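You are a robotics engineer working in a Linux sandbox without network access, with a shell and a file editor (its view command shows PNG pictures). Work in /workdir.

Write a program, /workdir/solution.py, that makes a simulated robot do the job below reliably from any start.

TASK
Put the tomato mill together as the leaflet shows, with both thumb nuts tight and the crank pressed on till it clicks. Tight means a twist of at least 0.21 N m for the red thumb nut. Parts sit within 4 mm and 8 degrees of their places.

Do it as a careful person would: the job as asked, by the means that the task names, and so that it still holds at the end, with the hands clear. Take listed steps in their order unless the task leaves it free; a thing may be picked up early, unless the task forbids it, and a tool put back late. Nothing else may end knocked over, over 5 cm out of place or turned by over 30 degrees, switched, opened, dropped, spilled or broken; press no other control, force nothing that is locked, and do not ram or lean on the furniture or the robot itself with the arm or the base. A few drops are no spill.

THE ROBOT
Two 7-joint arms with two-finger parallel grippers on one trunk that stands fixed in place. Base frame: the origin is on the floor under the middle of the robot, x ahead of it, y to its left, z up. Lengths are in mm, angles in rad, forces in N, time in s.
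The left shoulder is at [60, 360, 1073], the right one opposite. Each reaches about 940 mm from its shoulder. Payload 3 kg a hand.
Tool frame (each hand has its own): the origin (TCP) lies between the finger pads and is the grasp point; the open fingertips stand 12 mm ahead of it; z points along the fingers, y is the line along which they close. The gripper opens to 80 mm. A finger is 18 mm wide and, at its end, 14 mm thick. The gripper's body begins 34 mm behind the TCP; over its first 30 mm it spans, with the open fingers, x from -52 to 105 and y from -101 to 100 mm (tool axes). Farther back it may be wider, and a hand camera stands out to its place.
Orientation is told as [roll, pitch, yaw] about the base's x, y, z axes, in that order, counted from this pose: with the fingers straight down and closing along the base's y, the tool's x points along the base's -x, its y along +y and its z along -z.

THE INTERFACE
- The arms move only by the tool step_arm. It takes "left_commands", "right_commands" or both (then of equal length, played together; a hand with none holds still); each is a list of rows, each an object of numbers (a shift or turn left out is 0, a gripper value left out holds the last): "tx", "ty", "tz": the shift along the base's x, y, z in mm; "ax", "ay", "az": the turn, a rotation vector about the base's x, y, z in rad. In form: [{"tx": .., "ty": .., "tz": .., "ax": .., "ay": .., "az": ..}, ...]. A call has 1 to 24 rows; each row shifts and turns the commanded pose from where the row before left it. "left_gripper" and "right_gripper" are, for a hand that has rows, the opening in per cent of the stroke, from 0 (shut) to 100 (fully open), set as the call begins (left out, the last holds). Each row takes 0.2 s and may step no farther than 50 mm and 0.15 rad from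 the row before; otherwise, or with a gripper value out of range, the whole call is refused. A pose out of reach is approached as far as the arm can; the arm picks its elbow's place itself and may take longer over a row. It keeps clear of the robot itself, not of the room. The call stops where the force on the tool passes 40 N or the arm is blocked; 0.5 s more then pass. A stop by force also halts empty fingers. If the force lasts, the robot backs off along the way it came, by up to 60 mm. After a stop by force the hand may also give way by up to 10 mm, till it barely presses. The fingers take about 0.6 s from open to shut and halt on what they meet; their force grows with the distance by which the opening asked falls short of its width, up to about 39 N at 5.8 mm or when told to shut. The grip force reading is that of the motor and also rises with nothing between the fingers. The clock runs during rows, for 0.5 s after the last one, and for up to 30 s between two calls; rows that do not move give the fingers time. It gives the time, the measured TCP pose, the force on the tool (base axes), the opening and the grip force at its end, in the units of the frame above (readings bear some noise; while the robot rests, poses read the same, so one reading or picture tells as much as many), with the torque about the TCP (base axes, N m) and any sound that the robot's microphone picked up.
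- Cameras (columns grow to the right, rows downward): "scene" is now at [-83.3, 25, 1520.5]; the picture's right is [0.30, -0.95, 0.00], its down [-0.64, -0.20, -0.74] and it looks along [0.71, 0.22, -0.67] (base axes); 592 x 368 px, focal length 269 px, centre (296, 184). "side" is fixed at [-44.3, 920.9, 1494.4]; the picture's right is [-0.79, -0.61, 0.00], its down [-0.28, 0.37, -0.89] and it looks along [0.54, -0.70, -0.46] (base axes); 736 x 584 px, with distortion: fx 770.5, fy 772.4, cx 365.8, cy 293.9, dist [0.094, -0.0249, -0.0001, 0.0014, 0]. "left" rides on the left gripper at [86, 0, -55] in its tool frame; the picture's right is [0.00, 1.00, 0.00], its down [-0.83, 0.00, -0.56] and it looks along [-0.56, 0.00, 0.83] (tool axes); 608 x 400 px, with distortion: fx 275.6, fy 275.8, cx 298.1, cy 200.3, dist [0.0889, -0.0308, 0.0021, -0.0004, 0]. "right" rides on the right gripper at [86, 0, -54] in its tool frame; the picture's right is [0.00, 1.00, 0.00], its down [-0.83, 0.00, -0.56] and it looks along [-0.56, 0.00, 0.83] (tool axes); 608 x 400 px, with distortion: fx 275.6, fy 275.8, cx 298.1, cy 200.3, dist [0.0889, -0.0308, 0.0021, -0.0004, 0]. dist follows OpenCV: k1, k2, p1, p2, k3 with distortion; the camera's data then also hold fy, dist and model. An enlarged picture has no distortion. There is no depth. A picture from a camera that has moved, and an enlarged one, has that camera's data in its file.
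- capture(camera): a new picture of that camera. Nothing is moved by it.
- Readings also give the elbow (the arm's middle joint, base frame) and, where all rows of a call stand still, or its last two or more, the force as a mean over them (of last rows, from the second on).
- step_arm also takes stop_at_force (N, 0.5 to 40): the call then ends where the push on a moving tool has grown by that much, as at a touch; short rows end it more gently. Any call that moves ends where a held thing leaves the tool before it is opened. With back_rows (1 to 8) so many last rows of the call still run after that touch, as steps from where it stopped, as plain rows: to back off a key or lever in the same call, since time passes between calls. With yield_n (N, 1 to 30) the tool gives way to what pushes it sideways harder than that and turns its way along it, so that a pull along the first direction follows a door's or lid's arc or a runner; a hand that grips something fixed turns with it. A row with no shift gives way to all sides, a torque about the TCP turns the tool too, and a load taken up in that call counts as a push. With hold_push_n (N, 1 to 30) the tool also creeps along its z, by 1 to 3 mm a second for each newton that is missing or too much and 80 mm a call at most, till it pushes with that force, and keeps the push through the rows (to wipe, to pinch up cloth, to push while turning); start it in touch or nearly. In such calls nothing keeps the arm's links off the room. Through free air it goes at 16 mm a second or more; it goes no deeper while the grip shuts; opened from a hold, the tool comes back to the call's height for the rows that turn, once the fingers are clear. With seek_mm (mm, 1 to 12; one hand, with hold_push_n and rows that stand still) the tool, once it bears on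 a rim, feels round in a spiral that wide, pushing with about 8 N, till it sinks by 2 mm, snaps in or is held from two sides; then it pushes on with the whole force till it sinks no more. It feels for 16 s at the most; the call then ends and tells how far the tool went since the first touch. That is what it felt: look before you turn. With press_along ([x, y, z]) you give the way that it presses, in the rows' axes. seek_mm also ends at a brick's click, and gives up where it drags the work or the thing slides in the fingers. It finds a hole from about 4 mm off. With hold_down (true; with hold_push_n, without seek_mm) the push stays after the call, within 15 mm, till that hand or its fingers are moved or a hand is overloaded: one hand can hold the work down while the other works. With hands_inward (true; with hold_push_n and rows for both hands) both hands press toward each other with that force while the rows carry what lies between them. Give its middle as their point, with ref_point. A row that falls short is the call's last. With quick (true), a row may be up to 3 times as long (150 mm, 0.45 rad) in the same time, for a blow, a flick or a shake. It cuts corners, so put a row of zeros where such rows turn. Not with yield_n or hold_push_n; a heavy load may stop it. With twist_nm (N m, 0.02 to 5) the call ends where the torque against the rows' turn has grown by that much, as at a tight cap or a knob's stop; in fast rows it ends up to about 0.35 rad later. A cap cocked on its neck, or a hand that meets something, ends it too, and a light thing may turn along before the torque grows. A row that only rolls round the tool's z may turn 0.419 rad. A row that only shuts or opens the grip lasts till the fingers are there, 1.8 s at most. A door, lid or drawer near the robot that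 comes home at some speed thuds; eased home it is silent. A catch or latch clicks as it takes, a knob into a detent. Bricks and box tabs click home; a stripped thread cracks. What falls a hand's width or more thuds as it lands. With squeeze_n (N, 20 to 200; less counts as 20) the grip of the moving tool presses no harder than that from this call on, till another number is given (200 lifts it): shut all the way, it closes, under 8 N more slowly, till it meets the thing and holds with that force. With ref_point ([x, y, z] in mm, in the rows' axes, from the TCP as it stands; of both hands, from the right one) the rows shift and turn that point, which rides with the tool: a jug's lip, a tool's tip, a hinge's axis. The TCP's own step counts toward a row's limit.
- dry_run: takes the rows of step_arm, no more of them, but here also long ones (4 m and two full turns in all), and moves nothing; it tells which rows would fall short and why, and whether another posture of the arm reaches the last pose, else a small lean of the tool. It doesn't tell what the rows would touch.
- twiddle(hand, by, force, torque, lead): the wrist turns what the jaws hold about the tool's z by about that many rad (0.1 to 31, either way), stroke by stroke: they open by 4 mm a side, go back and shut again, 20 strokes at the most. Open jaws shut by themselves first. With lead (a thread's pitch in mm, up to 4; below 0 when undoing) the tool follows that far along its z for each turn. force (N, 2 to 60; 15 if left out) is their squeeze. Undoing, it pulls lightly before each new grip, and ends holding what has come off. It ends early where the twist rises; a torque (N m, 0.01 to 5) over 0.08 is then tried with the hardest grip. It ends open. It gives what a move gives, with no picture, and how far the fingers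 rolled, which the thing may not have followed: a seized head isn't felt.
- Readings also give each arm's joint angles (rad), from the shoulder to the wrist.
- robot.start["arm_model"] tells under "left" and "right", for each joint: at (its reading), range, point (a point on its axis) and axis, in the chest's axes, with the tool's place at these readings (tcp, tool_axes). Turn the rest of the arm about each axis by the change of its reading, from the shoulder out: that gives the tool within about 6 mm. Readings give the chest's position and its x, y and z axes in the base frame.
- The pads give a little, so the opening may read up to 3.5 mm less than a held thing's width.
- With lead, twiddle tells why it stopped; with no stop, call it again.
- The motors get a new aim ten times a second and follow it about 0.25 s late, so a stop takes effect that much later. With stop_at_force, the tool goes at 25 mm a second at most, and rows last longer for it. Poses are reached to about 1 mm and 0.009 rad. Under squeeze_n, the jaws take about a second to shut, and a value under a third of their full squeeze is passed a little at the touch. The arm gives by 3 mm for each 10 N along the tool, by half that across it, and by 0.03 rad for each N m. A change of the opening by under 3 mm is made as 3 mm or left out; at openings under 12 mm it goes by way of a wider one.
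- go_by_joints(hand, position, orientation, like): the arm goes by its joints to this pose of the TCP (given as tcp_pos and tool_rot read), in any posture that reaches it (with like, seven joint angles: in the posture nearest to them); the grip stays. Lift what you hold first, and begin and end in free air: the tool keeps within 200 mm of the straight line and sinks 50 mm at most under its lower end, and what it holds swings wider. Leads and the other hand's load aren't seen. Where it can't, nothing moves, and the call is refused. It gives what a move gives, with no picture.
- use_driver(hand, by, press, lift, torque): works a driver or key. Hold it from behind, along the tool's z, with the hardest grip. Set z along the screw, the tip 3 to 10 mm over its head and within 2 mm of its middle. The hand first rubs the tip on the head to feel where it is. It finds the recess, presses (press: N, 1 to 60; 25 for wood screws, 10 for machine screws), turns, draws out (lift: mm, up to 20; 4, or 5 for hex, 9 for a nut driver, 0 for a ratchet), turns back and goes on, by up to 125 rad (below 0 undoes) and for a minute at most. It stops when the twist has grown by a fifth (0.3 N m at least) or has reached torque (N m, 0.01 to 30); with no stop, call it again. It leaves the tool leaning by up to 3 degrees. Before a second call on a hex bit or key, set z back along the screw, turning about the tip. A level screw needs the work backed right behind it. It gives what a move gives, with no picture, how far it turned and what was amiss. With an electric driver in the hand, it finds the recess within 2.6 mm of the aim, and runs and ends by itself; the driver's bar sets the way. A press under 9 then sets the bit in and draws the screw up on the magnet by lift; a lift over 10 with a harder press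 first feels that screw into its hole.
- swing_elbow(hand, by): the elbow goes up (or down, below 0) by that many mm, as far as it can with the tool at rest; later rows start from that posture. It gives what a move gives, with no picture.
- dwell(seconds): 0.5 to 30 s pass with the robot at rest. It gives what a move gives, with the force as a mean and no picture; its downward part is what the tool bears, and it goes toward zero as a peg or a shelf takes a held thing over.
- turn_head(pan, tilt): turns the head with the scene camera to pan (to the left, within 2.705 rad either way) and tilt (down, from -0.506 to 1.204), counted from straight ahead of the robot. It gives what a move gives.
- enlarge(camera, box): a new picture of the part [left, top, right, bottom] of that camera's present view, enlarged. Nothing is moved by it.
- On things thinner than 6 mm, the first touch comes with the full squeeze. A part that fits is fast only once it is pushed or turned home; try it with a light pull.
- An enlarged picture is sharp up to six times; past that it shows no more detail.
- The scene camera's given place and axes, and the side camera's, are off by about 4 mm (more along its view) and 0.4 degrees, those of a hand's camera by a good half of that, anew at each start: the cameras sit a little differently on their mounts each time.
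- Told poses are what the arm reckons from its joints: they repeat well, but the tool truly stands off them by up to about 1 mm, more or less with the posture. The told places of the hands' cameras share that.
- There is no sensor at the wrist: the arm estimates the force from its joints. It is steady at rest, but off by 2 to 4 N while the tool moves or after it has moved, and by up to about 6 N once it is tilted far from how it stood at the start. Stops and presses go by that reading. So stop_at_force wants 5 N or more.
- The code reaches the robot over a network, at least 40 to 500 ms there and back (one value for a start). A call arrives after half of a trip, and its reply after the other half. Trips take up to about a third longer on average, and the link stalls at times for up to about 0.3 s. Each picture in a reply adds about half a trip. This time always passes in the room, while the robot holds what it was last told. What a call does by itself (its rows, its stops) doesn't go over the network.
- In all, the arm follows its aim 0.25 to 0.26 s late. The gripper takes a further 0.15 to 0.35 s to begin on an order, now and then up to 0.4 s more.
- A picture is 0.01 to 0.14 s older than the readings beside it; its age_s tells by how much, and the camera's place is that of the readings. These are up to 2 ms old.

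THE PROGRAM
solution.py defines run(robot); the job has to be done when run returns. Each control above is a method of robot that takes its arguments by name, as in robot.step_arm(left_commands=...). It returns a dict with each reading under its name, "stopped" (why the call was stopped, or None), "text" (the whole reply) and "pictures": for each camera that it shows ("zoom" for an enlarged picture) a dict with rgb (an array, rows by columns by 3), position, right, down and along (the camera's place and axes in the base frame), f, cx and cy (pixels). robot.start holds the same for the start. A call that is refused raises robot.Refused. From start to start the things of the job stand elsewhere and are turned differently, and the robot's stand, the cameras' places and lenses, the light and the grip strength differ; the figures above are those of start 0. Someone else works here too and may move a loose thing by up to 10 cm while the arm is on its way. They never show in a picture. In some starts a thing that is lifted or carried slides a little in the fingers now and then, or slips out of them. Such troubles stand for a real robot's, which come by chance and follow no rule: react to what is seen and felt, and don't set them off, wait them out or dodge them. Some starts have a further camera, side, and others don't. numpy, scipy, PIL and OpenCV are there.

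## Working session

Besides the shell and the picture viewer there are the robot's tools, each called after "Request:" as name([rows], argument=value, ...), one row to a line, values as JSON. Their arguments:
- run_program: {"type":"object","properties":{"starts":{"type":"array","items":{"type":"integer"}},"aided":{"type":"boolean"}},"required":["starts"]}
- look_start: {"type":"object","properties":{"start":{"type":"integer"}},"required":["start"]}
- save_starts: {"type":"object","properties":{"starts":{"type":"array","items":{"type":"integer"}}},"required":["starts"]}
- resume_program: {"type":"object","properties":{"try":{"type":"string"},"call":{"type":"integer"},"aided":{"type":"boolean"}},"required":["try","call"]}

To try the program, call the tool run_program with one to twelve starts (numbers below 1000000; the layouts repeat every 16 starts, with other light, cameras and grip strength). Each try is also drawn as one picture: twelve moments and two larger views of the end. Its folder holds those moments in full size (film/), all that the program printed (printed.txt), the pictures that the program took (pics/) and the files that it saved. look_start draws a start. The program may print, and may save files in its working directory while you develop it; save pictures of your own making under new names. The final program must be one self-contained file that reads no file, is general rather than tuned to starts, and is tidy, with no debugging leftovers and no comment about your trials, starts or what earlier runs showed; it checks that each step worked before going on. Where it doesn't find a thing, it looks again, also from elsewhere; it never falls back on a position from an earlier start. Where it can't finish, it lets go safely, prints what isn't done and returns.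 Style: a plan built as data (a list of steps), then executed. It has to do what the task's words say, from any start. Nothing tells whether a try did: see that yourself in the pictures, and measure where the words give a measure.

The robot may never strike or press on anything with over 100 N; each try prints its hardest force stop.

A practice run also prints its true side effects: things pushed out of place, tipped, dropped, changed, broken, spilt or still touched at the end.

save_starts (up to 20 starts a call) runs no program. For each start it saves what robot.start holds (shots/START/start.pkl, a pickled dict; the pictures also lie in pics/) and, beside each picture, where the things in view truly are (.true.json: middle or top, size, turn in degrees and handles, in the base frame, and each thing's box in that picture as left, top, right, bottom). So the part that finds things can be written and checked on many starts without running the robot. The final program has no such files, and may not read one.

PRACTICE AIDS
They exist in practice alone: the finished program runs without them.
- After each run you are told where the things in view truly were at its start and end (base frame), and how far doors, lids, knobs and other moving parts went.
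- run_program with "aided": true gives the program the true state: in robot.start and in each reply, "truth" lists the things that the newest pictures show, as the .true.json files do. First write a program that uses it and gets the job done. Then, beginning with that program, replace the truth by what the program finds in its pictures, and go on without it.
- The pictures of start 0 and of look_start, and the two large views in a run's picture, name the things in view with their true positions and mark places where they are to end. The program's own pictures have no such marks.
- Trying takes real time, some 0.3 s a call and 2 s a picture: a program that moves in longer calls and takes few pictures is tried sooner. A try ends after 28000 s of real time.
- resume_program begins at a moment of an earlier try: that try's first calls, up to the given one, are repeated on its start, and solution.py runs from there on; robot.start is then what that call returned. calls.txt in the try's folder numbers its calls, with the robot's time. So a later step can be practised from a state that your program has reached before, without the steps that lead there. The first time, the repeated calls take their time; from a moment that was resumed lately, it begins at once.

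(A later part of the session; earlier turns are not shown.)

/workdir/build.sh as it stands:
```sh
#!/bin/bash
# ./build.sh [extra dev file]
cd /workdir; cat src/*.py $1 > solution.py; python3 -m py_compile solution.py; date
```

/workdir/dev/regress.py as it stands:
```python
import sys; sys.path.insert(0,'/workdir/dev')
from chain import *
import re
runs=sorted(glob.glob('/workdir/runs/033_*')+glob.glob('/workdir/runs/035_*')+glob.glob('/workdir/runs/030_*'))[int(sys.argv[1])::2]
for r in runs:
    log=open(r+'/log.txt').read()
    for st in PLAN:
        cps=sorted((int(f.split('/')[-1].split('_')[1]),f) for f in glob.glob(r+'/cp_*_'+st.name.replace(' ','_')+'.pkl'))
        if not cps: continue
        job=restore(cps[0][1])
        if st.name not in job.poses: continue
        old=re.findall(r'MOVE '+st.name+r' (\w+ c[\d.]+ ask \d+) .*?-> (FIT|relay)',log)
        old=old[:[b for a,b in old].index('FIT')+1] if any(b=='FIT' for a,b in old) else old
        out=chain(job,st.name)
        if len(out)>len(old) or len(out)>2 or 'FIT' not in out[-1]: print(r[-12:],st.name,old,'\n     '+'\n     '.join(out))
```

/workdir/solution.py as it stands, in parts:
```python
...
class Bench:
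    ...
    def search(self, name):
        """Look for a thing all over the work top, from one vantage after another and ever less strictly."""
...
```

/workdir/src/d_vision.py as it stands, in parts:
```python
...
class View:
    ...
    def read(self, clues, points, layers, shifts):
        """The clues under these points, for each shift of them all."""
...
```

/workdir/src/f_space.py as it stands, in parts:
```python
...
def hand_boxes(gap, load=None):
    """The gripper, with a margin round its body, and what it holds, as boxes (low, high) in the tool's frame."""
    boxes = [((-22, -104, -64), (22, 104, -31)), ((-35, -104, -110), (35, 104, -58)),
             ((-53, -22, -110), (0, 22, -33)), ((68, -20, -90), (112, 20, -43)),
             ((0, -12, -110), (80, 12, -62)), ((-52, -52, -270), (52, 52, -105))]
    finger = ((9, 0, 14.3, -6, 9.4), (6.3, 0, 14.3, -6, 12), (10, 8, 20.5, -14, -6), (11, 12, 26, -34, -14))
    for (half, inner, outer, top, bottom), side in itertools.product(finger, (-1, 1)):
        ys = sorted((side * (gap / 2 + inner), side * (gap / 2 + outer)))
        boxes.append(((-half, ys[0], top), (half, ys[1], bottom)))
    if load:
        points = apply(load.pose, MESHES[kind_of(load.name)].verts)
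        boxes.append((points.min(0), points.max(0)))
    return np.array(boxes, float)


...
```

```bash
cd /workdir && python3 - <<'E'
def sub(path,old,new,n=1):
    s=open(path).read(); assert s.count(old)==n,(path,old,s.count(old)); open(path,'w').write(s.replace(old,new))
sub('src/f_space.py','finger = ((9, 0, 14.3, -6, 9.4), (6.3, 0, 14.3, -6, 12), (10,','finger = ((9, 0, 14.3, -6, 12), (10,')
E
sed -i "s#glob.glob('/workdir/runs/030_\*')#glob.glob('/workdir/runs/040_*')+glob.glob('/workdir/runs/030_start23')#" dev/regress.py
sed -i "s/if len(out)>len(old) or len(out)>2/if len(out)>len(old) or len(out)>1/" dev/regress.py
(timeout 550 python3 -u dev/regress.py 0 > /tmp/o0.txt 2>&1 &  timeout 550 python3 -u dev/regress.py 1 > /tmp/o1.txt 2>&1; wait); cat /tmp/o0.txt /tmp/o1.txt | cut -c1-130
```

```text
/030_start23 second nut [('right c1.7 ask 10', 'relay'), ('right c2.0 ask 15', 'relay'), ('right c2.2 ask 15', 'relay'), ('right c
     right c1.9 ask 10 [ 497. -154.  769.] lean 10d yaw 90 -> relay t0 [ 387. -175.  769.] lean 10d yaw 180 7.7s
     right c0.4 ask 0 [ 387. -175.  770.] lean 0 yaw -180 -> FIT [521. -99. 909.] lean 0 yaw -29 0.7s
/030_start23 crank [('right c4.3 ask 35', 'relay'), ('right c0.6 ask 0', 'FIT')] 
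     right c4.7 ask 35 [ 405. -326.  771.] lean 47u yaw 119 -> relay t0 [ 422. -298.  788.] lean 35d yaw 180 0.9s
     right c0.5 ask 0 [ 420. -235.  768.] lean 0 yaw 88 -> FIT [522.  10. 918.] lean 0 yaw 89 0.4s
/033_start25 crank [('right c3.8 ask 35', 'relay'), ('right c0.5 ask 0', 'FIT')] 
     right c4.2 ask 35 [ 554. -221.  772.] lean 47u yaw -126 -> relay t0 [ 502. -305.  789.] lean 35d yaw 150 1.0s
     right c0.4 ask 0 [ 531. -250.  768.] lean 0 yaw 58 -> FIT [522.  16. 918.] lean 0 yaw -3 0.3s
/033_start28 crank [('right c4.2 ask 35', 'relay'), ('right c0.7 ask 0', 'FIT')] 
     right c4.5 ask 35 [ 335. -265.  772.] lean 47u yaw 94 -> relay t0 [ 432. -309.  789.] lean 35d yaw 180 1.4s
     right c0.8 ask 0 [ 430. -246.  768.] lean 0 yaw 88 -> FIT [528.  29. 919.] lean 0 yaw 86 0.4s
/033_start30 crank [('right c4.3 ask 35', 'relay'), ('right c0.0 ask 0', 'FIT')] 
     right c4.6 ask 35 [ 701. -319.  772.] lean 48u yaw -64 -> relay t0 [ 542. -327.  788.] lean 35d yaw 90 1.4s
     right c0.1 ask 0 [ 605. -325.  768.] lean 0 yaw -2 -> FIT [664. -73. 921.] lean 0 yaw 91 0.4s
/033_start43 crank [('right c4.6 ask 40', 'relay'), ('right c0.7 ask 0', 'FIT')] 
     right c4.7 ask 40 [ 466. -380.  771.] lean 43u yaw 66 -> relay t5 [ 417. -309.  789.] lean 35d yaw 180 0.9s
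     right c0.5 ask 0 [ 417. -246.  768.] lean 0 yaw 87 -> FIT [518. -32. 919.] lean 0 yaw 87 0.4s
035_start101 crank [('right c6.5 ask 65', 'relay'), ('right c0.3 ask 0', 'FIT')] 
     right c6.5 ask 65 [ 645. -344.  771.] lean 17d yaw 127 -> relay t15 [ 622. -363.  791.] lean 50u yaw 30 0.7s
     right c0.3 ask 0 [ 592. -308.  768.] lean 0 yaw -62 -> FIT [575. -76. 915.] lean 5u yaw 177 0.5s
035_start103 first nut [('right c1.8 ask 10', 'relay'), ('right c0.6 ask 0', 'FIT')] 
     right c2.0 ask 10 [ 497. -154.  770.] lean 10d yaw 90 -> relay t0 [ 387. -175.  769.] lean 10d yaw 180 7.2s
     right c0.9 ask 0 [ 387. -175.  770.] lean 0 yaw -180 -> FIT [523. 120. 909.] lean 0 yaw 75 0.9s
035_start103 crank [('right c4.5 ask 35', 'relay'), ('right c0.5 ask 0', 'FIT')] 
     right c4.7 ask 35 [ 405. -326.  772.] lean 47u yaw 119 -> relay t0 [ 422. -298.  788.] lean 35d yaw 180 1.0s
     right c0.6 ask 0 [ 419. -235.  768.] lean 0 yaw 88 -> FIT [522.  11. 918.] lean 0 yaw 90 0.5s
035_start108 crank [('right c4.2 ask 35', 'relay'), ('right c0.7 ask 0', 'FIT')] 
     right c4.6 ask 35 [ 335. -265.  773.] lean 47u yaw 94 -> relay t0 [ 418. -309.  790.] lean 35d yaw 150 1.4s
     right c0.9 ask 0 [ 446. -252.  768.] lean 0 yaw 58 -> FIT [528.  28. 920.] lean 0 yaw 88 0.3s
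035_start111 bush [('left c10.0 ask 155', 'relay'), ('left c3.6 ask 70', 'relay'), ('left c3.5 ask 65', 'relay'), ('left c4.0 ask 
     left c10.2 ask 135 [390. 287. 756.] lean 45u yaw -120 -> relay t105 [504. 272. 774.] lean 30d yaw -150 1.9s
     left c4.7 ask 45 [487. 262. 771.] lean 45u yaw -150 -> relay t15 [498. 267. 775.] lean 30d yaw 180 0.8s
     left c0.1 ask 0 [497. 267. 772.] lean 0 yaw -180 -> FIT [551.   9. 907.] lean 0 yaw -87 0.3s
035_start111 crank [('right c3.9 ask 35', 'relay'), ('right c2.3 ask 0', 'FIT')] 
     right c4.2 ask 35 [ 536. -180.  771.] lean 47u yaw -48 -> relay t0 [ 519. -305.  788.] lean 35d yaw 150 1.1s
     right c2.2 ask 0 [ 549. -250.  768.] lean 0 yaw 58 -> FIT [548.   5. 919.] lean 0 yaw -28 0.3s
040_start209 crank [('right c7.2 ask 65', 'relay'), ('right c0.5 ask 0', 'FIT')] 
     right c7.4 ask 65 [ 484. -352.  769.] lean 20d yaw -12 -> relay t15 [ 582. -330.  791.] lean 50u yaw 0 1.0s
     right c0.4 ask 0 [ 584. -267.  768.] lean 0 yaw 88 -> FIT [678. -19. 918.] lean 0 yaw 89 0.4s
040_start211 crank [('right c4.9 ask 40', 'relay'), ('right c0.5 ask 0', 'FIT')] 
     right c4.8 ask 40 [ 533. -318.  776.] lean 43u yaw 20 -> relay t5 [ 436. -308.  790.] lean 35d yaw 180 1.0s
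     right c0.6 ask 0 [ 430. -245.  768.] lean 0 yaw 88 -> FIT [528.  34. 919.] lean 0 yaw 87 0.5s
040_start213 crank [('right c6.9 ask 65', 'relay'), ('right c0.3 ask 0', 'FIT')] 
     right c6.9 ask 65 [ 645. -346.  771.] lean 18d yaw 127 -> relay t15 [ 623. -361.  792.] lean 50u yaw 30 0.7s
     right c0.4 ask 0 [ 593. -306.  770.] lean 0 yaw 118 -> FIT [575. -78. 917.] lean 5d yaw -3 0.5s
040_start218 crank [('right c4.3 ask 35', 'relay'), ('right c0.3 ask 0', 'FIT')] 
     right c4.3 ask 35 [ 506. -311.  772.] lean 48u yaw -46 -> relay t0 [ 458. -308.  789.] lean 35d yaw 150 1.1s
     right c0.3 ask 0 [ 487. -252.  768.] lean 0 yaw 58 -> FIT [561. -26. 919.] lean 0 yaw 92 0.3s
/033_start24 crank [('right c4.7 ask 35', 'relay'), ('right c0.5 ask 0', 'FIT')] 
     right c4.8 ask 35 [ 438. -253.  772.] lean 47u yaw -144 -> relay t0 [ 464. -296.  789.] lean 35d yaw 150 0.9s
     right c0.5 ask 0 [ 493. -240.  768.] lean 0 yaw 58 -> FIT [571.  40. 918.] lean 0 yaw 89 0.2s
/033_start26 crank [('right c3.9 ask 35', 'relay'), ('right c0.4 ask 0', 'FIT')] 
     right c4.2 ask 35 [ 506. -311.  773.] lean 47u yaw -46 -> relay t0 [ 457. -306.  789.] lean 35d yaw 150 1.0s
     right c0.5 ask 0 [ 486. -251.  768.] lean 0 yaw 58 -> FIT [561. -29. 920.] lean 0 yaw 91 0.3s
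/033_start29 bush [('left c10.1 ask 155', 'relay'), ('left c4.4 ask 45', 'relay'), ('left c0.2 ask 0', 'FIT')] 
     left c10.2 ask 145 [344. 165. 758.] lean 35u yaw -75 -> relay t180 [475. 216. 773.] lean 35u yaw 0 3.2s
     left c9.9 ask 135 [475. 216. 771.] lean 45u yaw 15 -> relay t105 [482. 220. 774.] lean 30d yaw -150 2.2s
     left c4.8 ask 45 [465. 210. 771.] lean 45u yaw -150 -> relay t15 [477. 217. 775.] lean 30d yaw -150 0.8s
     left c0.2 ask 0 [475. 216. 772.] lean 0 yaw -150 -> FIT [580. -20. 907.] lean 0 yaw -89 0.3s
/033_start29 crank [('right c5.7 ask 35', 'relay'), ('right c0.4 ask 0', 'FIT')] 
     right c6.1 ask 65 [ 474. -402.  771.] lean 17d yaw 36 -> relay t15 [ 480. -300.  791.] lean 50u yaw 0 0.7s
     right c0.5 ask 0 [ 481. -237.  768.] lean 0 yaw 88 -> FIT [580. -20. 919.] lean 0 yaw 90 0.4s
/033_start31 bush [('left c9.9 ask 155', 'relay'), ('left c3.6 ask 70', 'relay'), ('left c6.9 ask 60', 'relay'), ('left c0.1 ask 0
     left c10.9 ask 155 [390. 287. 756.] lean 25d yaw -90 -> relay t105 [503. 271. 775.] lean 50u yaw 30 1.8s
     left c4.8 ask 45 [486. 261. 771.] lean 45u yaw -150 -> relay t15 [498. 266. 775.] lean 30d yaw 180 0.8s
     left c0.1 ask 0 [496. 266. 772.] lean 0 yaw -180 -> FIT [551.   9. 907.] lean 0 yaw -86 0.3s
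/033_start31 crank [('right c3.8 ask 35', 'relay'), ('right c2.3 ask 0', 'FIT')] 
     right c4.2 ask 35 [ 536. -180.  772.] lean 47u yaw -48 -> relay t0 [ 519. -307.  789.] lean 35d yaw 150 1.1s
     right c2.4 ask 0 [ 548. -251.  768.] lean 0 yaw 58 -> FIT [550.   8. 919.] lean 0 yaw -28 0.3s
035_start100 second nut [('right c6.3 ask 45', 'relay'), ('right c0.0 ask 0', 'FIT')] 
     right c6.5 ask 40 [ 511. -152.  760.] lean 50u yaw 180 -> relay t10 [ 625. -158.  773.] lean 30d yaw -0 1.6s
     right c0.0 ask 0 [ 629. -158.  770.] lean 0 yaw 180 -> FIT [731. -79. 909.] lean 0 yaw 97 0.3s
035_start100 crank [('right c4.2 ask 35', 'relay'), ('right c0.2 ask 0', 'FIT')] 
     right c4.4 ask 35 [ 550. -314.  771.] lean 47u yaw 157 -> relay t0 [ 618. -308.  788.] lean 35d yaw 150 1.3s
     right c0.2 ask 0 [ 648. -253.  768.] lean 0 yaw 58 -> FIT [729.  30. 919.] lean 0 yaw 91 0.3s
035_start105 crank [('right c3.7 ask 35', 'relay'), ('right c0.6 ask 0', 'FIT')] 
     right c4.3 ask 35 [ 554. -222.  771.] lean 47u yaw -126 -> relay t0 [ 499. -306.  789.] lean 35d yaw 150 1.0s
     right c0.3 ask 0 [ 529. -250.  768.] lean 0 yaw 58 -> FIT [522.  16. 919.] lean 0 yaw -5 0.3s
035_start109 bush [('left c10.1 ask 155', 'relay'), ('left c4.0 ask 80', 'relay'), ('left c4.4 ask 45', 'relay'), ('left c0.2 ask 
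     left c10.3 ask 145 [344. 165. 758.] lean 35u yaw -75 -> relay t180 [474. 217. 773.] lean 35u yaw -0 3.0s
     left c9.9 ask 135 [474. 217. 771.] lean 45u yaw -15 -> relay t105 [481. 221. 774.] lean 30d yaw -150 2.1s
     left c4.8 ask 45 [465. 211. 771.] lean 45u yaw -150 -> relay t15 [476. 218. 775.] lean 30d yaw -150 0.7s
     left c0.2 ask 0 [474. 217. 772.] lean 0 yaw -150 -> FIT [580. -19. 907.] lean 0 yaw -89 0.3s
035_start109 crank [('right c5.7 ask 35', 'relay'), ('right c0.4 ask 0', 'FIT')] 
     right c6.3 ask 65 [ 475. -401.  770.] lean 17d yaw 36 -> relay t15 [ 480. -299.  791.] lean 50u yaw -0 0.6s
     right c0.5 ask 0 [ 482. -236.  768.] lean 0 yaw 88 -> FIT [579. -20. 919.] lean 0 yaw 90 0.5s
040_start208 first nut [('right c4.1 ask 0', 'relay'), ('left c0.0 ask 0', 'FIT')] 
     right c4.1 ask 0 [ 667. -287.  769.] lean 0 yaw 165 -> relay t0 [589. 143. 770.] lean 0 yaw -30 1.6s
     left c0.0 ask 0 [589. 143. 770.] lean 0 yaw -45 -> FIT [720. 109. 909.] lean 0 yaw -164 0.6s
040_start208 second nut [('right c2.4 ask 5', 'relay'), ('right c0.0 ask 0', 'FIT')] 
     right c2.5 ask 5 [ 683. -174.  770.] lean 5d yaw 90 -> relay t0 [ 683. -337.  770.] lean 5d yaw 120 5.0s
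     right c0.0 ask 0 [ 683. -337.  770.] lean 0 yaw -60 -> FIT [ 719. -111.  910.] lean 0 yaw -179 0.2s
040_start208 crank [('right c5.7 ask 60', 'relay'), ('right c2.5 ask 0', 'FIT')] 
     right c6.0 ask 60 [ 609. -232.  770.] lean 22d yaw -176 -> relay t10 [ 651. -293.  790.] lean 50u yaw 120 0.8s
     right c2.3 ask 0 [ 596. -324.  768.] lean 0 yaw 28 -> FIT [719.  -6. 918.] lean 0 yaw -48 0.3s
040_start210 crank [('right c5.6 ask 45', 'relay'), ('right c0.0 ask 0', 'FIT')] 
     right c5.9 ask 45 [ 396. -261.  762.] lean 51u yaw 104 -> relay t10 [ 504. -284.  789.] lean 35d yaw 120 0.7s
     right c0.1 ask 0 [ 560. -257.  768.] lean 0 yaw 19 -> FIT [630. -19. 920.] lean 0 yaw 90 0.4s
040_start212 second nut [('right c6.6 ask 40', 'relay'), ('right c0.0 ask 0', 'FIT')] 
     right c6.5 ask 45 [ 511. -152.  757.] lean 45u yaw 180 -> relay t15 [ 599. -156.  773.] lean 30d yaw -0 1.7s
     right c0.0 ask 0 [ 599. -156.  770.] lean 0 yaw 180 -> FIT [729. -80. 909.] lean 0 yaw 95 0.2s
040_start212 crank [('right c4.3 ask 30', 'relay'), ('right c0.3 ask 0', 'FIT')] 
     right c4.5 ask 30 [ 550. -314.  769.] lean 52u yaw 157 -> relay t0 [ 604. -264.  788.] lean 30d yaw 60 1.3s
     right c0.3 ask 0 [ 658. -296.  768.] lean 0 yaw -32 -> FIT [728.  30. 919.] lean 0 yaw 90 0.4s
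040_start214 crank [('right c8.7 ask 55', 'relay'), ('right c0.3 ask 0', 'FIT')] 
     right c9.2 ask 55 [ 352. -281.  758.] lean 47u yaw 135 -> relay t15 [ 462. -295.  794.] lean 40d yaw 150 0.6s
     right c0.3 ask 0 [ 499. -244.  768.] lean 0 yaw 52 -> FIT [577. -18. 919.] lean 0 yaw 90 0.3s
```

```bash
cd /workdir; ./build.sh && awk 'length>120{print FILENAME": "FNR}' solution.py; python3 -m pyflakes solution.py 2>&1 | head; python3 - <<'E'
import ast,re
src=open('/workdir/solution.py').read(); t=ast.parse(src)
names=set()
for n in ast.walk(t):
    if isinstance(n,(ast.FunctionDef,ast.ClassDef)): names.add(n.name)
for n in t.body:
    if isinstance(n,ast.Assign):
        for x in ast.walk(n.targets[0]):
            if isinstance(x,ast.Name): names.add(x.id)
print([k for k in names if len(re.findall(r'\b'+k+r'\b',src))<2])
print(len(src.splitlines())); print([l for l in src.splitlines() if re.search(r'open\(|pickle|truth|start ?\d|trial|debug',l)])
E
cat src/a_head.py src/b_mesh.py
```

```text
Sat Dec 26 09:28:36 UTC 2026
python3.13: No module named pyflakes
['run']
1759
['        trials = np.zeros((1, 7))', '            trials = np.r_[trials, trials[random.integers(len(trials), size=500)] + noise]', '            trials = trials[np.argsort(-support(terms, trials, slack))[:5]]', '                          for s in np.r_[trials[:3], np.zeros((1, 7))]])']
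"""Put the tomato mill together.

The parts are found by fitting their shapes to pictures from the hand cameras. PLAN, at the end, lists them in the
leaflet's order; each is carried to its seat, made fast if it has to be, and looked at again before the next one.
"""
import itertools
import math
from contextlib import suppress
from dataclasses import dataclass, replace

import cv2
import numpy as np
from scipy import ndimage
from scipy.linalg import block_diag
from scipy.spatial.distance import cdist
from scipy.spatial.transform import Rotation

X, Y, Z = np.eye(3)


# ---------------------------------------------------------------- poses

def unit(v):
    v = np.asarray(v, float)
    return v / np.maximum(np.linalg.norm(v, axis=-1, keepdims=True), 1e-9)


def turn(rotvec):
    return cv2.Rodrigues(np.asarray(rotvec, float))[0]


def rotvec(R):
    skew = np.array([R[2, 1] - R[1, 2], R[0, 2] - R[2, 0], R[1, 0] - R[0, 1]]) / 2
    sine, cosine = math.sqrt(skew @ skew), (R[0, 0] + R[1, 1] + R[2, 2] - 1) / 2
    if cosine < -0.99:
        return Rotation.from_matrix(R[:3, :3]).as_rotvec()
    return skew * (math.atan2(sine, cosine) / sine if sine > 1e-9 else 1.0)


def pose(p=(0, 0, 0), R=np.eye(3)):
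    T = np.eye(4)
    T[:3, :3], T[:3, 3] = R[:3, :3], p
    return T


def inverse(T):
    return pose(-T[:3, :3].T @ T[:3, 3], T[:3, :3].T)


def apply(T, points):
    return np.asarray(points, float) @ T[:3, :3].T + T[:3, 3]


def shifted(T, by):
    return pose(T[:3, 3] + by, T)


def angle_between(a, b):
    return math.acos(np.clip(unit(a) @ unit(b), -1, 1))


def swing(a, b):
    """The shortest turn that takes direction a to direction b."""
    axis = np.cross(a, b)
    return turn(unit(axis if np.linalg.norm(axis) > 1e-9 else X) * angle_between(a, b))


def flat(v):
    return np.asarray(v, float) * (1, 1, 0)


# ---------------------------------------------------------------- shapes

PLAIN, RED, RIBBED = range(3)


class Mesh:
    """Closed triangle surfaces with the edges that a picture may show."""

    def __init__(self, *solids):
        starts = np.cumsum([0] + [len(s[0]) for s in solids])
        self.verts = np.concatenate([s[0] for s in solids]).astype(float)
        self.faces = np.concatenate([s[1] + k for s, k in zip(solids, starts)])
        self.paint = np.concatenate([np.full(len(s[1]), s[2]) for s in solids])
        a, b, c = self.verts[self.faces].transpose(1, 0, 2)
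        cross = np.cross(b - a, c - a)
        self.normals, self.middles = unit(cross), (a + b + c) / 3
        self.areas = np.linalg.norm(cross, axis=1) / 2
        sides = {}
        for f, tri in enumerate(self.faces):
            for k in range(3):
                sides.setdefault(tuple(sorted((tri[k], tri[k - 1]))), []).append(f)
        edges = np.array([[*e, *f] for e, f in sides.items() if len(f) == 2])
        bend = np.einsum('ij,ij->i', self.normals[edges[:, 2]], self.normals[edges[:, 3]])
        length = np.linalg.norm(self.verts[edges[:, 0]] - self.verts[edges[:, 1]], axis=1)
        keep = (bend < 0.99999) & (length > 0.05)
        self.edges, self.crease = edges[keep], bend[keep] < 0.8
        low, high = self.verts.min(0), self.verts.max(0)
        self.middle = (low + high) / 2
        self.radius = np.linalg.norm(self.verts - self.middle, axis=1).max()
        self.cloud = np.r_[self.verts, self.surface(int(np.clip(self.areas.sum() / 12, 200, 2500)))[0]]

    def surface(self, count):
        """Points spread evenly over the surface, with the faces they lie on."""
        total = np.cumsum(self.areas)
        k = np.arange(count) + 0.5
        face = np.searchsorted(total, k / count * total[-1])
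        s, t = np.sqrt(k * 0.7548777 % 1)[:, None], (k * 0.5698403 % 1)[:, None]
        a, b, c = self.verts[self.faces[face]].transpose(1, 0, 2)
        return (1 - s) * a + s * ((1 - t) * b + t * c), face

    def outline(self, eye, count):
        """Points and directions along the contours and creases that face the eye."""
        front = np.einsum('ij,ij->i', self.normals, eye - self.middles) > 0
        f, g = front[self.edges[:, 2]], front[self.edges[:, 3]]
        shown = (f != g) | (self.crease & f)
        a = self.verts[self.edges[shown, 0]]
        runs = self.verts[self.edges[shown, 1]] - a
        sight = unit(a - eye)
        across = runs - sight * np.einsum('ij,ij->i', runs, sight)[:, None]
        length = np.linalg.norm(across, axis=1)
        total = np.cumsum(length)
        at = (np.arange(count) + 0.5) / count * total[-1]
        k = np.searchsorted(total, at)
        points = a[k] + runs[k] * (1 - (total[k] - at) / length[k])[:, None]
        return points, unit(runs[k]), (f != g)[shown][k]


def loft(rings, paint=PLAIN, closed=False):
    """A solid through rings of points, each counter-clockwise seen from the next."""
    rings = np.asarray(rings, float)
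    m, n = rings.shape[:2]
    faces = []
    for i, j in itertools.product(range(m if closed else m - 1), range(n)):
        a, b = i * n + j, i * n + (j + 1) % n
        c, d = (b + n) % (m * n), (a + n) % (m * n)
        faces += [(a, b, c), (a, c, d)]
    if not closed:
        last = (m - 1) * n
        faces += [(0, j + 1, j) for j in range(1, n - 1)]
        faces += [(last, last + j, last + j + 1) for j in range(1, n - 1)]
    return rings.reshape(-1, 3), np.array(faces), paint


def lathe(profile, at=np.eye(4), paint=PLAIN, hollow=False, sides=28):
    """A turned solid from (radius, height) pairs: up the outside, and down the bore if hollow."""
    a = np.arange(sides) * 2 * math.pi / sides
    rings = [np.c_[r * np.cos(a), r * np.sin(a), np.full(sides, z)] for r, z in profile]
    return loft(apply(at, rings), paint, hollow)


def block(xs, ys, zs):
    corners = [(xs[0], ys[0]), (xs[1], ys[0]), (xs[1], ys[1]), (xs[0], ys[1])]
    return loft([[(x, y, z) for x, y in corners] for z in zs])


def rod(a, b, radius):
    return lathe([(radius, 0), (radius, np.linalg.norm(b - a))], pose(a, swing(Z, b - a)), sides=12)
```

```bash
cd /workdir && sed -i 's/\btrials\b/nudges/g' src/d_vision.py && grep -n "nudges" src/d_vision.py && ./build.sh && md5sum solution.py && cp solution.py /tmp/final_v1.py
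```

```text
236:    """The share of the outline that lies on edges after each of these nudges."""
268:        nudges = np.zeros((1, 7))
271:            nudges = np.r_[nudges, nudges[random.integers(len(nudges), size=500)] + noise]
273:            nudges = nudges[np.argsort(-support(terms, nudges, slack))[:5]]
275:                          for s in np.r_[nudges[:3], np.zeros((1, 7))]])
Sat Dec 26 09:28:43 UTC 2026
757d9e10986154d09ef1b2f90c4d1bd2  solution.py
```

Request:
run_program(starts=[327,328,329,331,332,333,334,335])

```text
start 327: the program ran to its end; ended at 1477 s after 769 calls; force stops 0; side effects: none; picture: runs/041_start327/film.png
truly, at the start (base frame, mm): tomato mill bowl middle [494.0, 11.0, 829.0], turned -91.0 degrees; sieve disc middle [372.0, 248.0, 763.0], turned 25.0 degrees; mill rotor middle [676.0, 237.0, 793.0], turned 110.0 degrees; short spring middle [394.0, 357.0, 771.0], turned 10.0 degrees; cross bar middle [584.0, -290.0, 764.0], turned -91.0 degrees; bearing bush middle [615.0, 339.0, 761.0], turned 162.0 degrees; red thumb nut middle [498.0, -153.0, 762.0], turned -119.0 degrees; red thumb nut middle [523.0, -239.0, 762.0], turned -177.0 degrees; mill crank middle [438.0, -321.0, 767.0], turned -151.0 degrees; grey prep board middle [488.0, 11.0, 754.0], turned -91.0 degrees; leaflet middle [806.0, -210.0, 873.0], turned -91.0 degrees
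truly, at the end (base frame, mm): tomato mill bowl middle [493.0, 12.0, 829.0], turned -91.0 degrees; sieve disc middle [522.0, 11.0, 825.0], turned 53.0 degrees; mill rotor middle [522.0, 10.0, 871.0], turned -92.0 degrees; short spring middle [523.0, 10.0, 871.0], turned 79.0 degrees; cross bar middle [522.0, 12.0, 891.0], turned -91.0 degrees; bearing bush middle [522.0, 11.0, 896.0], turned 141.0 degrees; red thumb nut middle [519.0, -99.0, 902.0], turned -71.0 degrees; red thumb nut middle [524.0, 121.0, 902.0], turned 140.0 degrees; mill crank middle [522.0, -22.0, 928.0], turned -91.0 degrees
The mill is put together.

start 328: the program ran to its end; ended at 1471 s after 817 calls; force stops 0; side effects: none; picture: runs/041_start328/film.png
truly, at the start (base frame, mm): tomato mill bowl middle [545.0, 42.0, 829.0], turned -90.0 degrees; sieve disc middle [385.0, 275.0, 763.0], turned -27.0 degrees; mill rotor middle [694.0, 261.0, 798.0], turned 76.0 degrees; short spring middle [687.0, 369.0, 771.0], turned -14.0 degrees; cross bar middle [641.0, -257.0, 764.0], turned -90.0 degrees; bearing bush middle [390.0, 378.0, 761.0], turned 9.0 degrees; red thumb nut middle [451.0, -296.0, 762.0], turned -15.0 degrees; red thumb nut middle [531.0, -266.0, 762.0], turned -34.0 degrees; mill crank middle [430.0, -221.0, 767.0], turned -55.0 degrees; grey prep board middle [539.0, 42.0, 754.0], turned -90.0 degrees
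truly, at the end (base frame, mm): tomato mill bowl middle [545.0, 45.0, 829.0], turned -91.0 degrees; sieve disc middle [574.0, 45.0, 825.0], turned 17.0 degrees; mill rotor middle [575.0, 43.0, 871.0], turned -90.0 degrees; short spring middle [575.0, 45.0, 871.0], turned -104.0 degrees; cross bar middle [574.0, 44.0, 891.0], turned -91.0 degrees; bearing bush middle [575.0, 44.0, 897.0], turned -10.0 degrees; red thumb nut middle [576.0, 154.0, 902.0], turned -125.0 degrees; red thumb nut middle [573.0, -66.0, 902.0], turned -175.0 degrees; mill crank middle [575.0, 10.0, 928.0], turned -89.0 degrees
The mill is put together.

start 329: the program ran to its end; ended at 1613 s after 870 calls; force stops 0; side effects: none; picture: runs/041_start329/film.png
truly, at the start (base frame, mm): tomato mill bowl middle [525.0, 47.0, 829.0], turned 175.0 degrees; sieve disc middle [491.0, 307.0, 763.0], turned -168.0 degrees; mill rotor middle [697.0, 415.0, 802.0], turned -23.0 degrees; short spring middle [498.0, 411.0, 771.0], turned -64.0 degrees; cross bar middle [677.0, -270.0, 764.0], turned -90.0 degrees; bearing bush middle [687.0, 287.0, 761.0], turned -59.0 degrees; red thumb nut middle [529.0, -338.0, 762.0], turned -102.0 degrees; red thumb nut middle [468.0, -296.0, 762.0], turned 129.0 degrees; mill crank middle [536.0, -194.0, 767.0], turned -36.0 degrees; grey prep board middle [579.0, 30.0, 754.0], turned -90.0 degrees
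truly, at the end (base frame, mm): tomato mill bowl middle [524.0, 46.0, 829.0], turned 175.0 degrees; sieve disc middle [521.0, 17.0, 825.0], turned -67.0 degrees; mill rotor middle [520.0, 17.0, 871.0], turned 175.0 degrees; short spring middle [520.0, 16.0, 871.0], turned 137.0 degrees; cross bar middle [522.0, 17.0, 891.0], turned -5.0 degrees; bearing bush middle [521.0, 17.0, 897.0], turned -117.0 degrees; red thumb nut middle [412.0, 26.0, 902.0], turned 151.0 degrees; red thumb nut middle [631.0, 8.0, 902.0], turned -116.0 degrees; mill crank middle [487.0, 20.0, 928.0], turned 175.0 degrees; window handle middle [57.0, -629.0, 1427.0], turned to 0.0 degrees (shut 0.0, open 90.0)
truly, parts that move: window handle turns from 0 (shut) to 90 (open) degrees: 0 at the start, 0 to 0 on the way, 0 at the end
second nut: the second nut is not where it was
The mill is put together.

start 331: the program ran to its end; ended at 1935 s after 1015 calls; force stops 0; side effects: none; picture: runs/041_start331/film.png
truly, at the start (base frame, mm): tomato mill bowl middle [492.0, -31.0, 829.0], turned -91.0 degrees; sieve disc middle [346.0, 247.0, 763.0], turned 94.0 degrees; mill rotor middle [690.0, 355.0, 786.0], turned 85.0 degrees; short spring middle [369.0, 148.0, 771.0], turned 122.0 degrees; cross bar middle [581.0, -333.0, 764.0], turned -91.0 degrees; bearing bush middle [538.0, 385.0, 761.0], turned 175.0 degrees; red thumb nut middle [464.0, -202.0, 762.0], turned 63.0 degrees; red thumb nut middle [456.0, -295.0, 762.0], turned -14.0 degrees; mill crank middle [489.0, -404.0, 767.0], turned 155.0 degrees; leaflet middle [833.0, -260.0, 873.0], turned -93.0 degrees
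truly, at the end (base frame, mm): tomato mill bowl middle [491.0, -33.0, 829.0], turned -93.0 degrees; sieve disc middle [520.0, -33.0, 825.0], turned 119.0 degrees; mill rotor middle [520.0, -34.0, 871.0], turned -93.0 degrees; short spring middle [520.0, -34.0, 871.0], turned 97.0 degrees; cross bar middle [521.0, -34.0, 891.0], turned -92.0 degrees; bearing bush middle [520.0, -33.0, 896.0], turned -111.0 degrees; red thumb nut middle [525.0, 76.0, 902.0], turned -72.0 degrees; red thumb nut middle [515.0, -144.0, 902.0], turned -140.0 degrees; mill crank middle [519.0, -66.0, 928.0], turned -92.0 degrees
crank: the crank has slipped out
crank: the crank is not where it was
crank: the crank has slipped out
The mill is put together.

start 332: the program ran to its end; ended at 1490 s after 765 calls; force stops 0; side effects: none; picture: runs/041_start332/film.png
truly, at the start (base frame, mm): tomato mill bowl middle [501.0, 30.0, 829.0], turned -90.0 degrees; sieve disc middle [394.0, 410.0, 763.0], turned 13.0 degrees; mill rotor middle [395.0, 275.0, 800.0], turned -108.0 degrees; short spring middle [528.0, 432.0, 771.0], turned 42.0 degrees; cross bar middle [595.0, -270.0, 764.0], turned -90.0 degrees; bearing bush middle [587.0, 199.0, 761.0], turned -36.0 degrees; red thumb nut middle [324.0, -82.0, 752.0], turned -22.0 degrees; red thumb nut middle [504.0, -334.0, 762.0], turned 8.0 degrees; mill crank middle [366.0, -275.0, 767.0], turned -177.0 degrees
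truly, at the end (base frame, mm): tomato mill bowl middle [501.0, 29.0, 829.0], turned -94.0 degrees; sieve disc middle [530.0, 27.0, 825.0], turned -40.0 degrees; mill rotor middle [530.0, 25.0, 871.0], turned -95.0 degrees; short spring middle [530.0, 27.0, 872.0], turned -7.0 degrees; cross bar middle [530.0, 26.0, 891.0], turned -94.0 degrees; bearing bush middle [530.0, 25.0, 896.0], turned 19.0 degrees; red thumb nut middle [522.0, -83.0, 902.0], turned 73.0 degrees; red thumb nut middle [538.0, 136.0, 902.0], turned 14.0 degrees; mill crank middle [527.0, -8.0, 927.0], turned -93.0 degrees
The mill is put together.

start 333: the program ran to its end; ended at 2372 s after 1256 calls; force stops 0; side effects: none; picture: runs/041_start333/film.png
truly, at the start (base frame, mm): tomato mill bowl middle [551.0, -20.0, 829.0], turned -90.0 degrees; sieve disc middle [399.0, 282.0, 763.0], turned 63.0 degrees; mill rotor middle [710.0, 337.0, 797.0], turned -162.0 degrees; short spring middle [584.0, 390.0, 771.0], turned -141.0 degrees; cross bar middle [645.0, -320.0, 764.0], turned -90.0 degrees; bearing bush middle [344.0, 165.0, 747.0], turned -177.0 degrees; red thumb nut middle [573.0, -210.0, 762.0], turned 135.0 degrees; red thumb nut middle [387.0, -199.0, 762.0], turned -171.0 degrees; mill crank middle [466.0, -370.0, 767.0], turned -54.0 degrees; grey prep board middle [545.0, -20.0, 754.0], turned -90.0 degrees
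truly, at the end (base frame, mm): tomato mill bowl middle [550.0, -19.0, 829.0], turned -91.0 degrees; sieve disc middle [580.0, -19.0, 825.0], turned -117.0 degrees; mill rotor middle [580.0, -22.0, 871.0], turned -90.0 degrees; short spring middle [580.0, -20.0, 872.0], turned -80.0 degrees; cross bar middle [580.0, -20.0, 891.0], turned -91.0 degrees; bearing bush middle [580.0, -21.0, 896.0], turned -158.0 degrees; red thumb nut middle [578.0, -130.0, 902.0], turned 58.0 degrees; red thumb nut middle [581.0, 90.0, 902.0], turned 47.0 degrees; mill crank middle [580.0, -55.0, 927.0], turned -89.0 degrees
bush: the bush is not where it was
The mill is put together.

start 334: the program ran to its end; ended at 1669 s after 824 calls; force stops 0; side effects: none; picture: runs/041_start334/film.png
truly, at the start (base frame, mm): tomato mill bowl middle [637.0, -74.0, 829.0], turned -89.0 degrees; sieve disc middle [547.0, 149.0, 763.0], turned 3.0 degrees; mill rotor middle [682.0, 314.0, 801.0], turned -44.0 degrees; short spring middle [641.0, 83.0, 771.0], turned -139.0 degrees; cross bar middle [738.0, -372.0, 764.0], turned -89.0 degrees; bearing bush middle [506.0, 333.0, 761.0], turned 65.0 degrees; red thumb nut middle [483.0, -249.0, 762.0], turned 105.0 degrees; red thumb nut middle [662.0, -406.0, 762.0], turned 137.0 degrees; mill crank middle [667.0, -322.0, 767.0], turned 26.0 degrees; grey prep board middle [631.0, -75.0, 754.0], turned -89.0 degrees
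truly, at the end (base frame, mm): tomato mill bowl middle [634.0, -71.0, 829.0], turned -90.0 degrees; sieve disc middle [664.0, -70.0, 825.0], turned -45.0 degrees; mill rotor middle [664.0, -72.0, 871.0], turned -91.0 degrees; short spring middle [664.0, -72.0, 871.0], turned -62.0 degrees; cross bar middle [664.0, -71.0, 891.0], turned -90.0 degrees; bearing bush middle [664.0, -72.0, 897.0], turned 141.0 degrees; red thumb nut middle [664.0, -181.0, 902.0], turned -101.0 degrees; red thumb nut middle [663.0, 39.0, 902.0], turned -168.0 degrees; mill crank middle [664.0, -106.0, 927.0], turned -92.0 degrees
second nut: the second nut is not where it was
The mill is put together.

start 335: the program ran to its end; ended at 2032 s after 1148 calls; force stops 0; side effects: none; picture: runs/041_start335/film.png
truly, at the start (base frame, mm): tomato mill bowl middle [580.0, 10.0, 829.0], turned 92.0 degrees; sieve disc middle [526.0, 323.0, 763.0], turned -96.0 degrees; mill rotor middle [743.0, 393.0, 800.0], turned 49.0 degrees; short spring middle [489.0, 433.0, 771.0], turned 30.0 degrees; cross bar middle [695.0, -270.0, 764.0], turned -90.0 degrees; bearing bush middle [390.0, 287.0, 747.0], turned -134.0 degrees; red thumb nut middle [575.0, -362.0, 762.0], turned -72.0 degrees; red thumb nut middle [577.0, -250.0, 762.0], turned -19.0 degrees; mill crank middle [505.0, -191.0, 767.0], turned 41.0 degrees; grey prep board middle [595.0, 30.0, 754.0], turned -90.0 degrees
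truly, at the end (base frame, mm): tomato mill bowl middle [578.0, 9.0, 829.0], turned 90.0 degrees; sieve disc middle [548.0, 9.0, 825.0], turned -7.0 degrees; mill rotor middle [548.0, 11.0, 871.0], turned 89.0 degrees; short spring middle [548.0, 10.0, 871.0], turned -28.0 degrees; cross bar middle [549.0, 9.0, 891.0], turned 90.0 degrees; bearing bush middle [548.0, 9.0, 896.0], turned 79.0 degrees; red thumb nut middle [549.0, -101.0, 902.0], turned 168.0 degrees; red thumb nut middle [549.0, 119.0, 902.0], turned 85.0 degrees; mill crank middle [531.0, -187.0, 767.0], turned 75.0 degrees; window handle middle [56.0, -629.0, 1427.0], turned to 0.0 degrees (shut 0.0, open 90.0)
truly, parts that move: window handle turns from 0 (shut) to 90 (open) degrees: 0 at the start, 0 to 0 on the way, 0 at the end
bar: the bar has slipped out
bush: the bush has slipped out
crank: the crank has slipped out
crank: no hand can get at the crank
crank: no hand can get at the crank
crank: no hand can get at the crank
crank: no hand can get at the crank
crank: no hand can get at the crank
crank: no hand can get at the crank
crank: no hand can get at the crank
crank: no hand can get at the crank
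crank: no hand can get at the crank
crank: no hand can get at the crank
crank: no hand can get at the crank
crank: no hand can get at the crank
crank: no hand can get at the crank
Not fitted: crank
```

```bash
cd /workdir && ls runs | tail -20 && wc -l src/*.py && cat runs/041_start335/printed.txt
```

```text
036_start102
037_start111
038_start108
039_start108
040_start208
040_start209
040_start210
040_start211
040_start212
040_start213
040_start214
040_start218
041_start327
041_start328
041_start329
041_start331
041_start332
041_start333
041_start334
041_start335
   71 src/a_head.py
   89 src/b_mesh.py
  122 src/c_parts.py
  360 src/d_vision.py
  223 src/e_arm.py
  129 src/f_space.py
  217 src/g_bench.py
  194 src/h_grips.py
  354 src/i_job.py
 1759 total
bar: the bar has slipped out
bush: the bush has slipped out
crank: the crank has slipped out
crank: no hand can get at the crank
crank: no hand can get at the crank
crank: no hand can get at the crank
crank: no hand can get at the crank
crank: no hand can get at the crank
crank: no hand can get at the crank
crank: no hand can get at the crank
crank: no hand can get at the crank
crank: no hand can get at the crank
crank: no hand can get at the crank
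crank: no hand can get at the crank
crank: no hand can get at the crank
crank: no hand can get at the crank
Not fitted: crank
```

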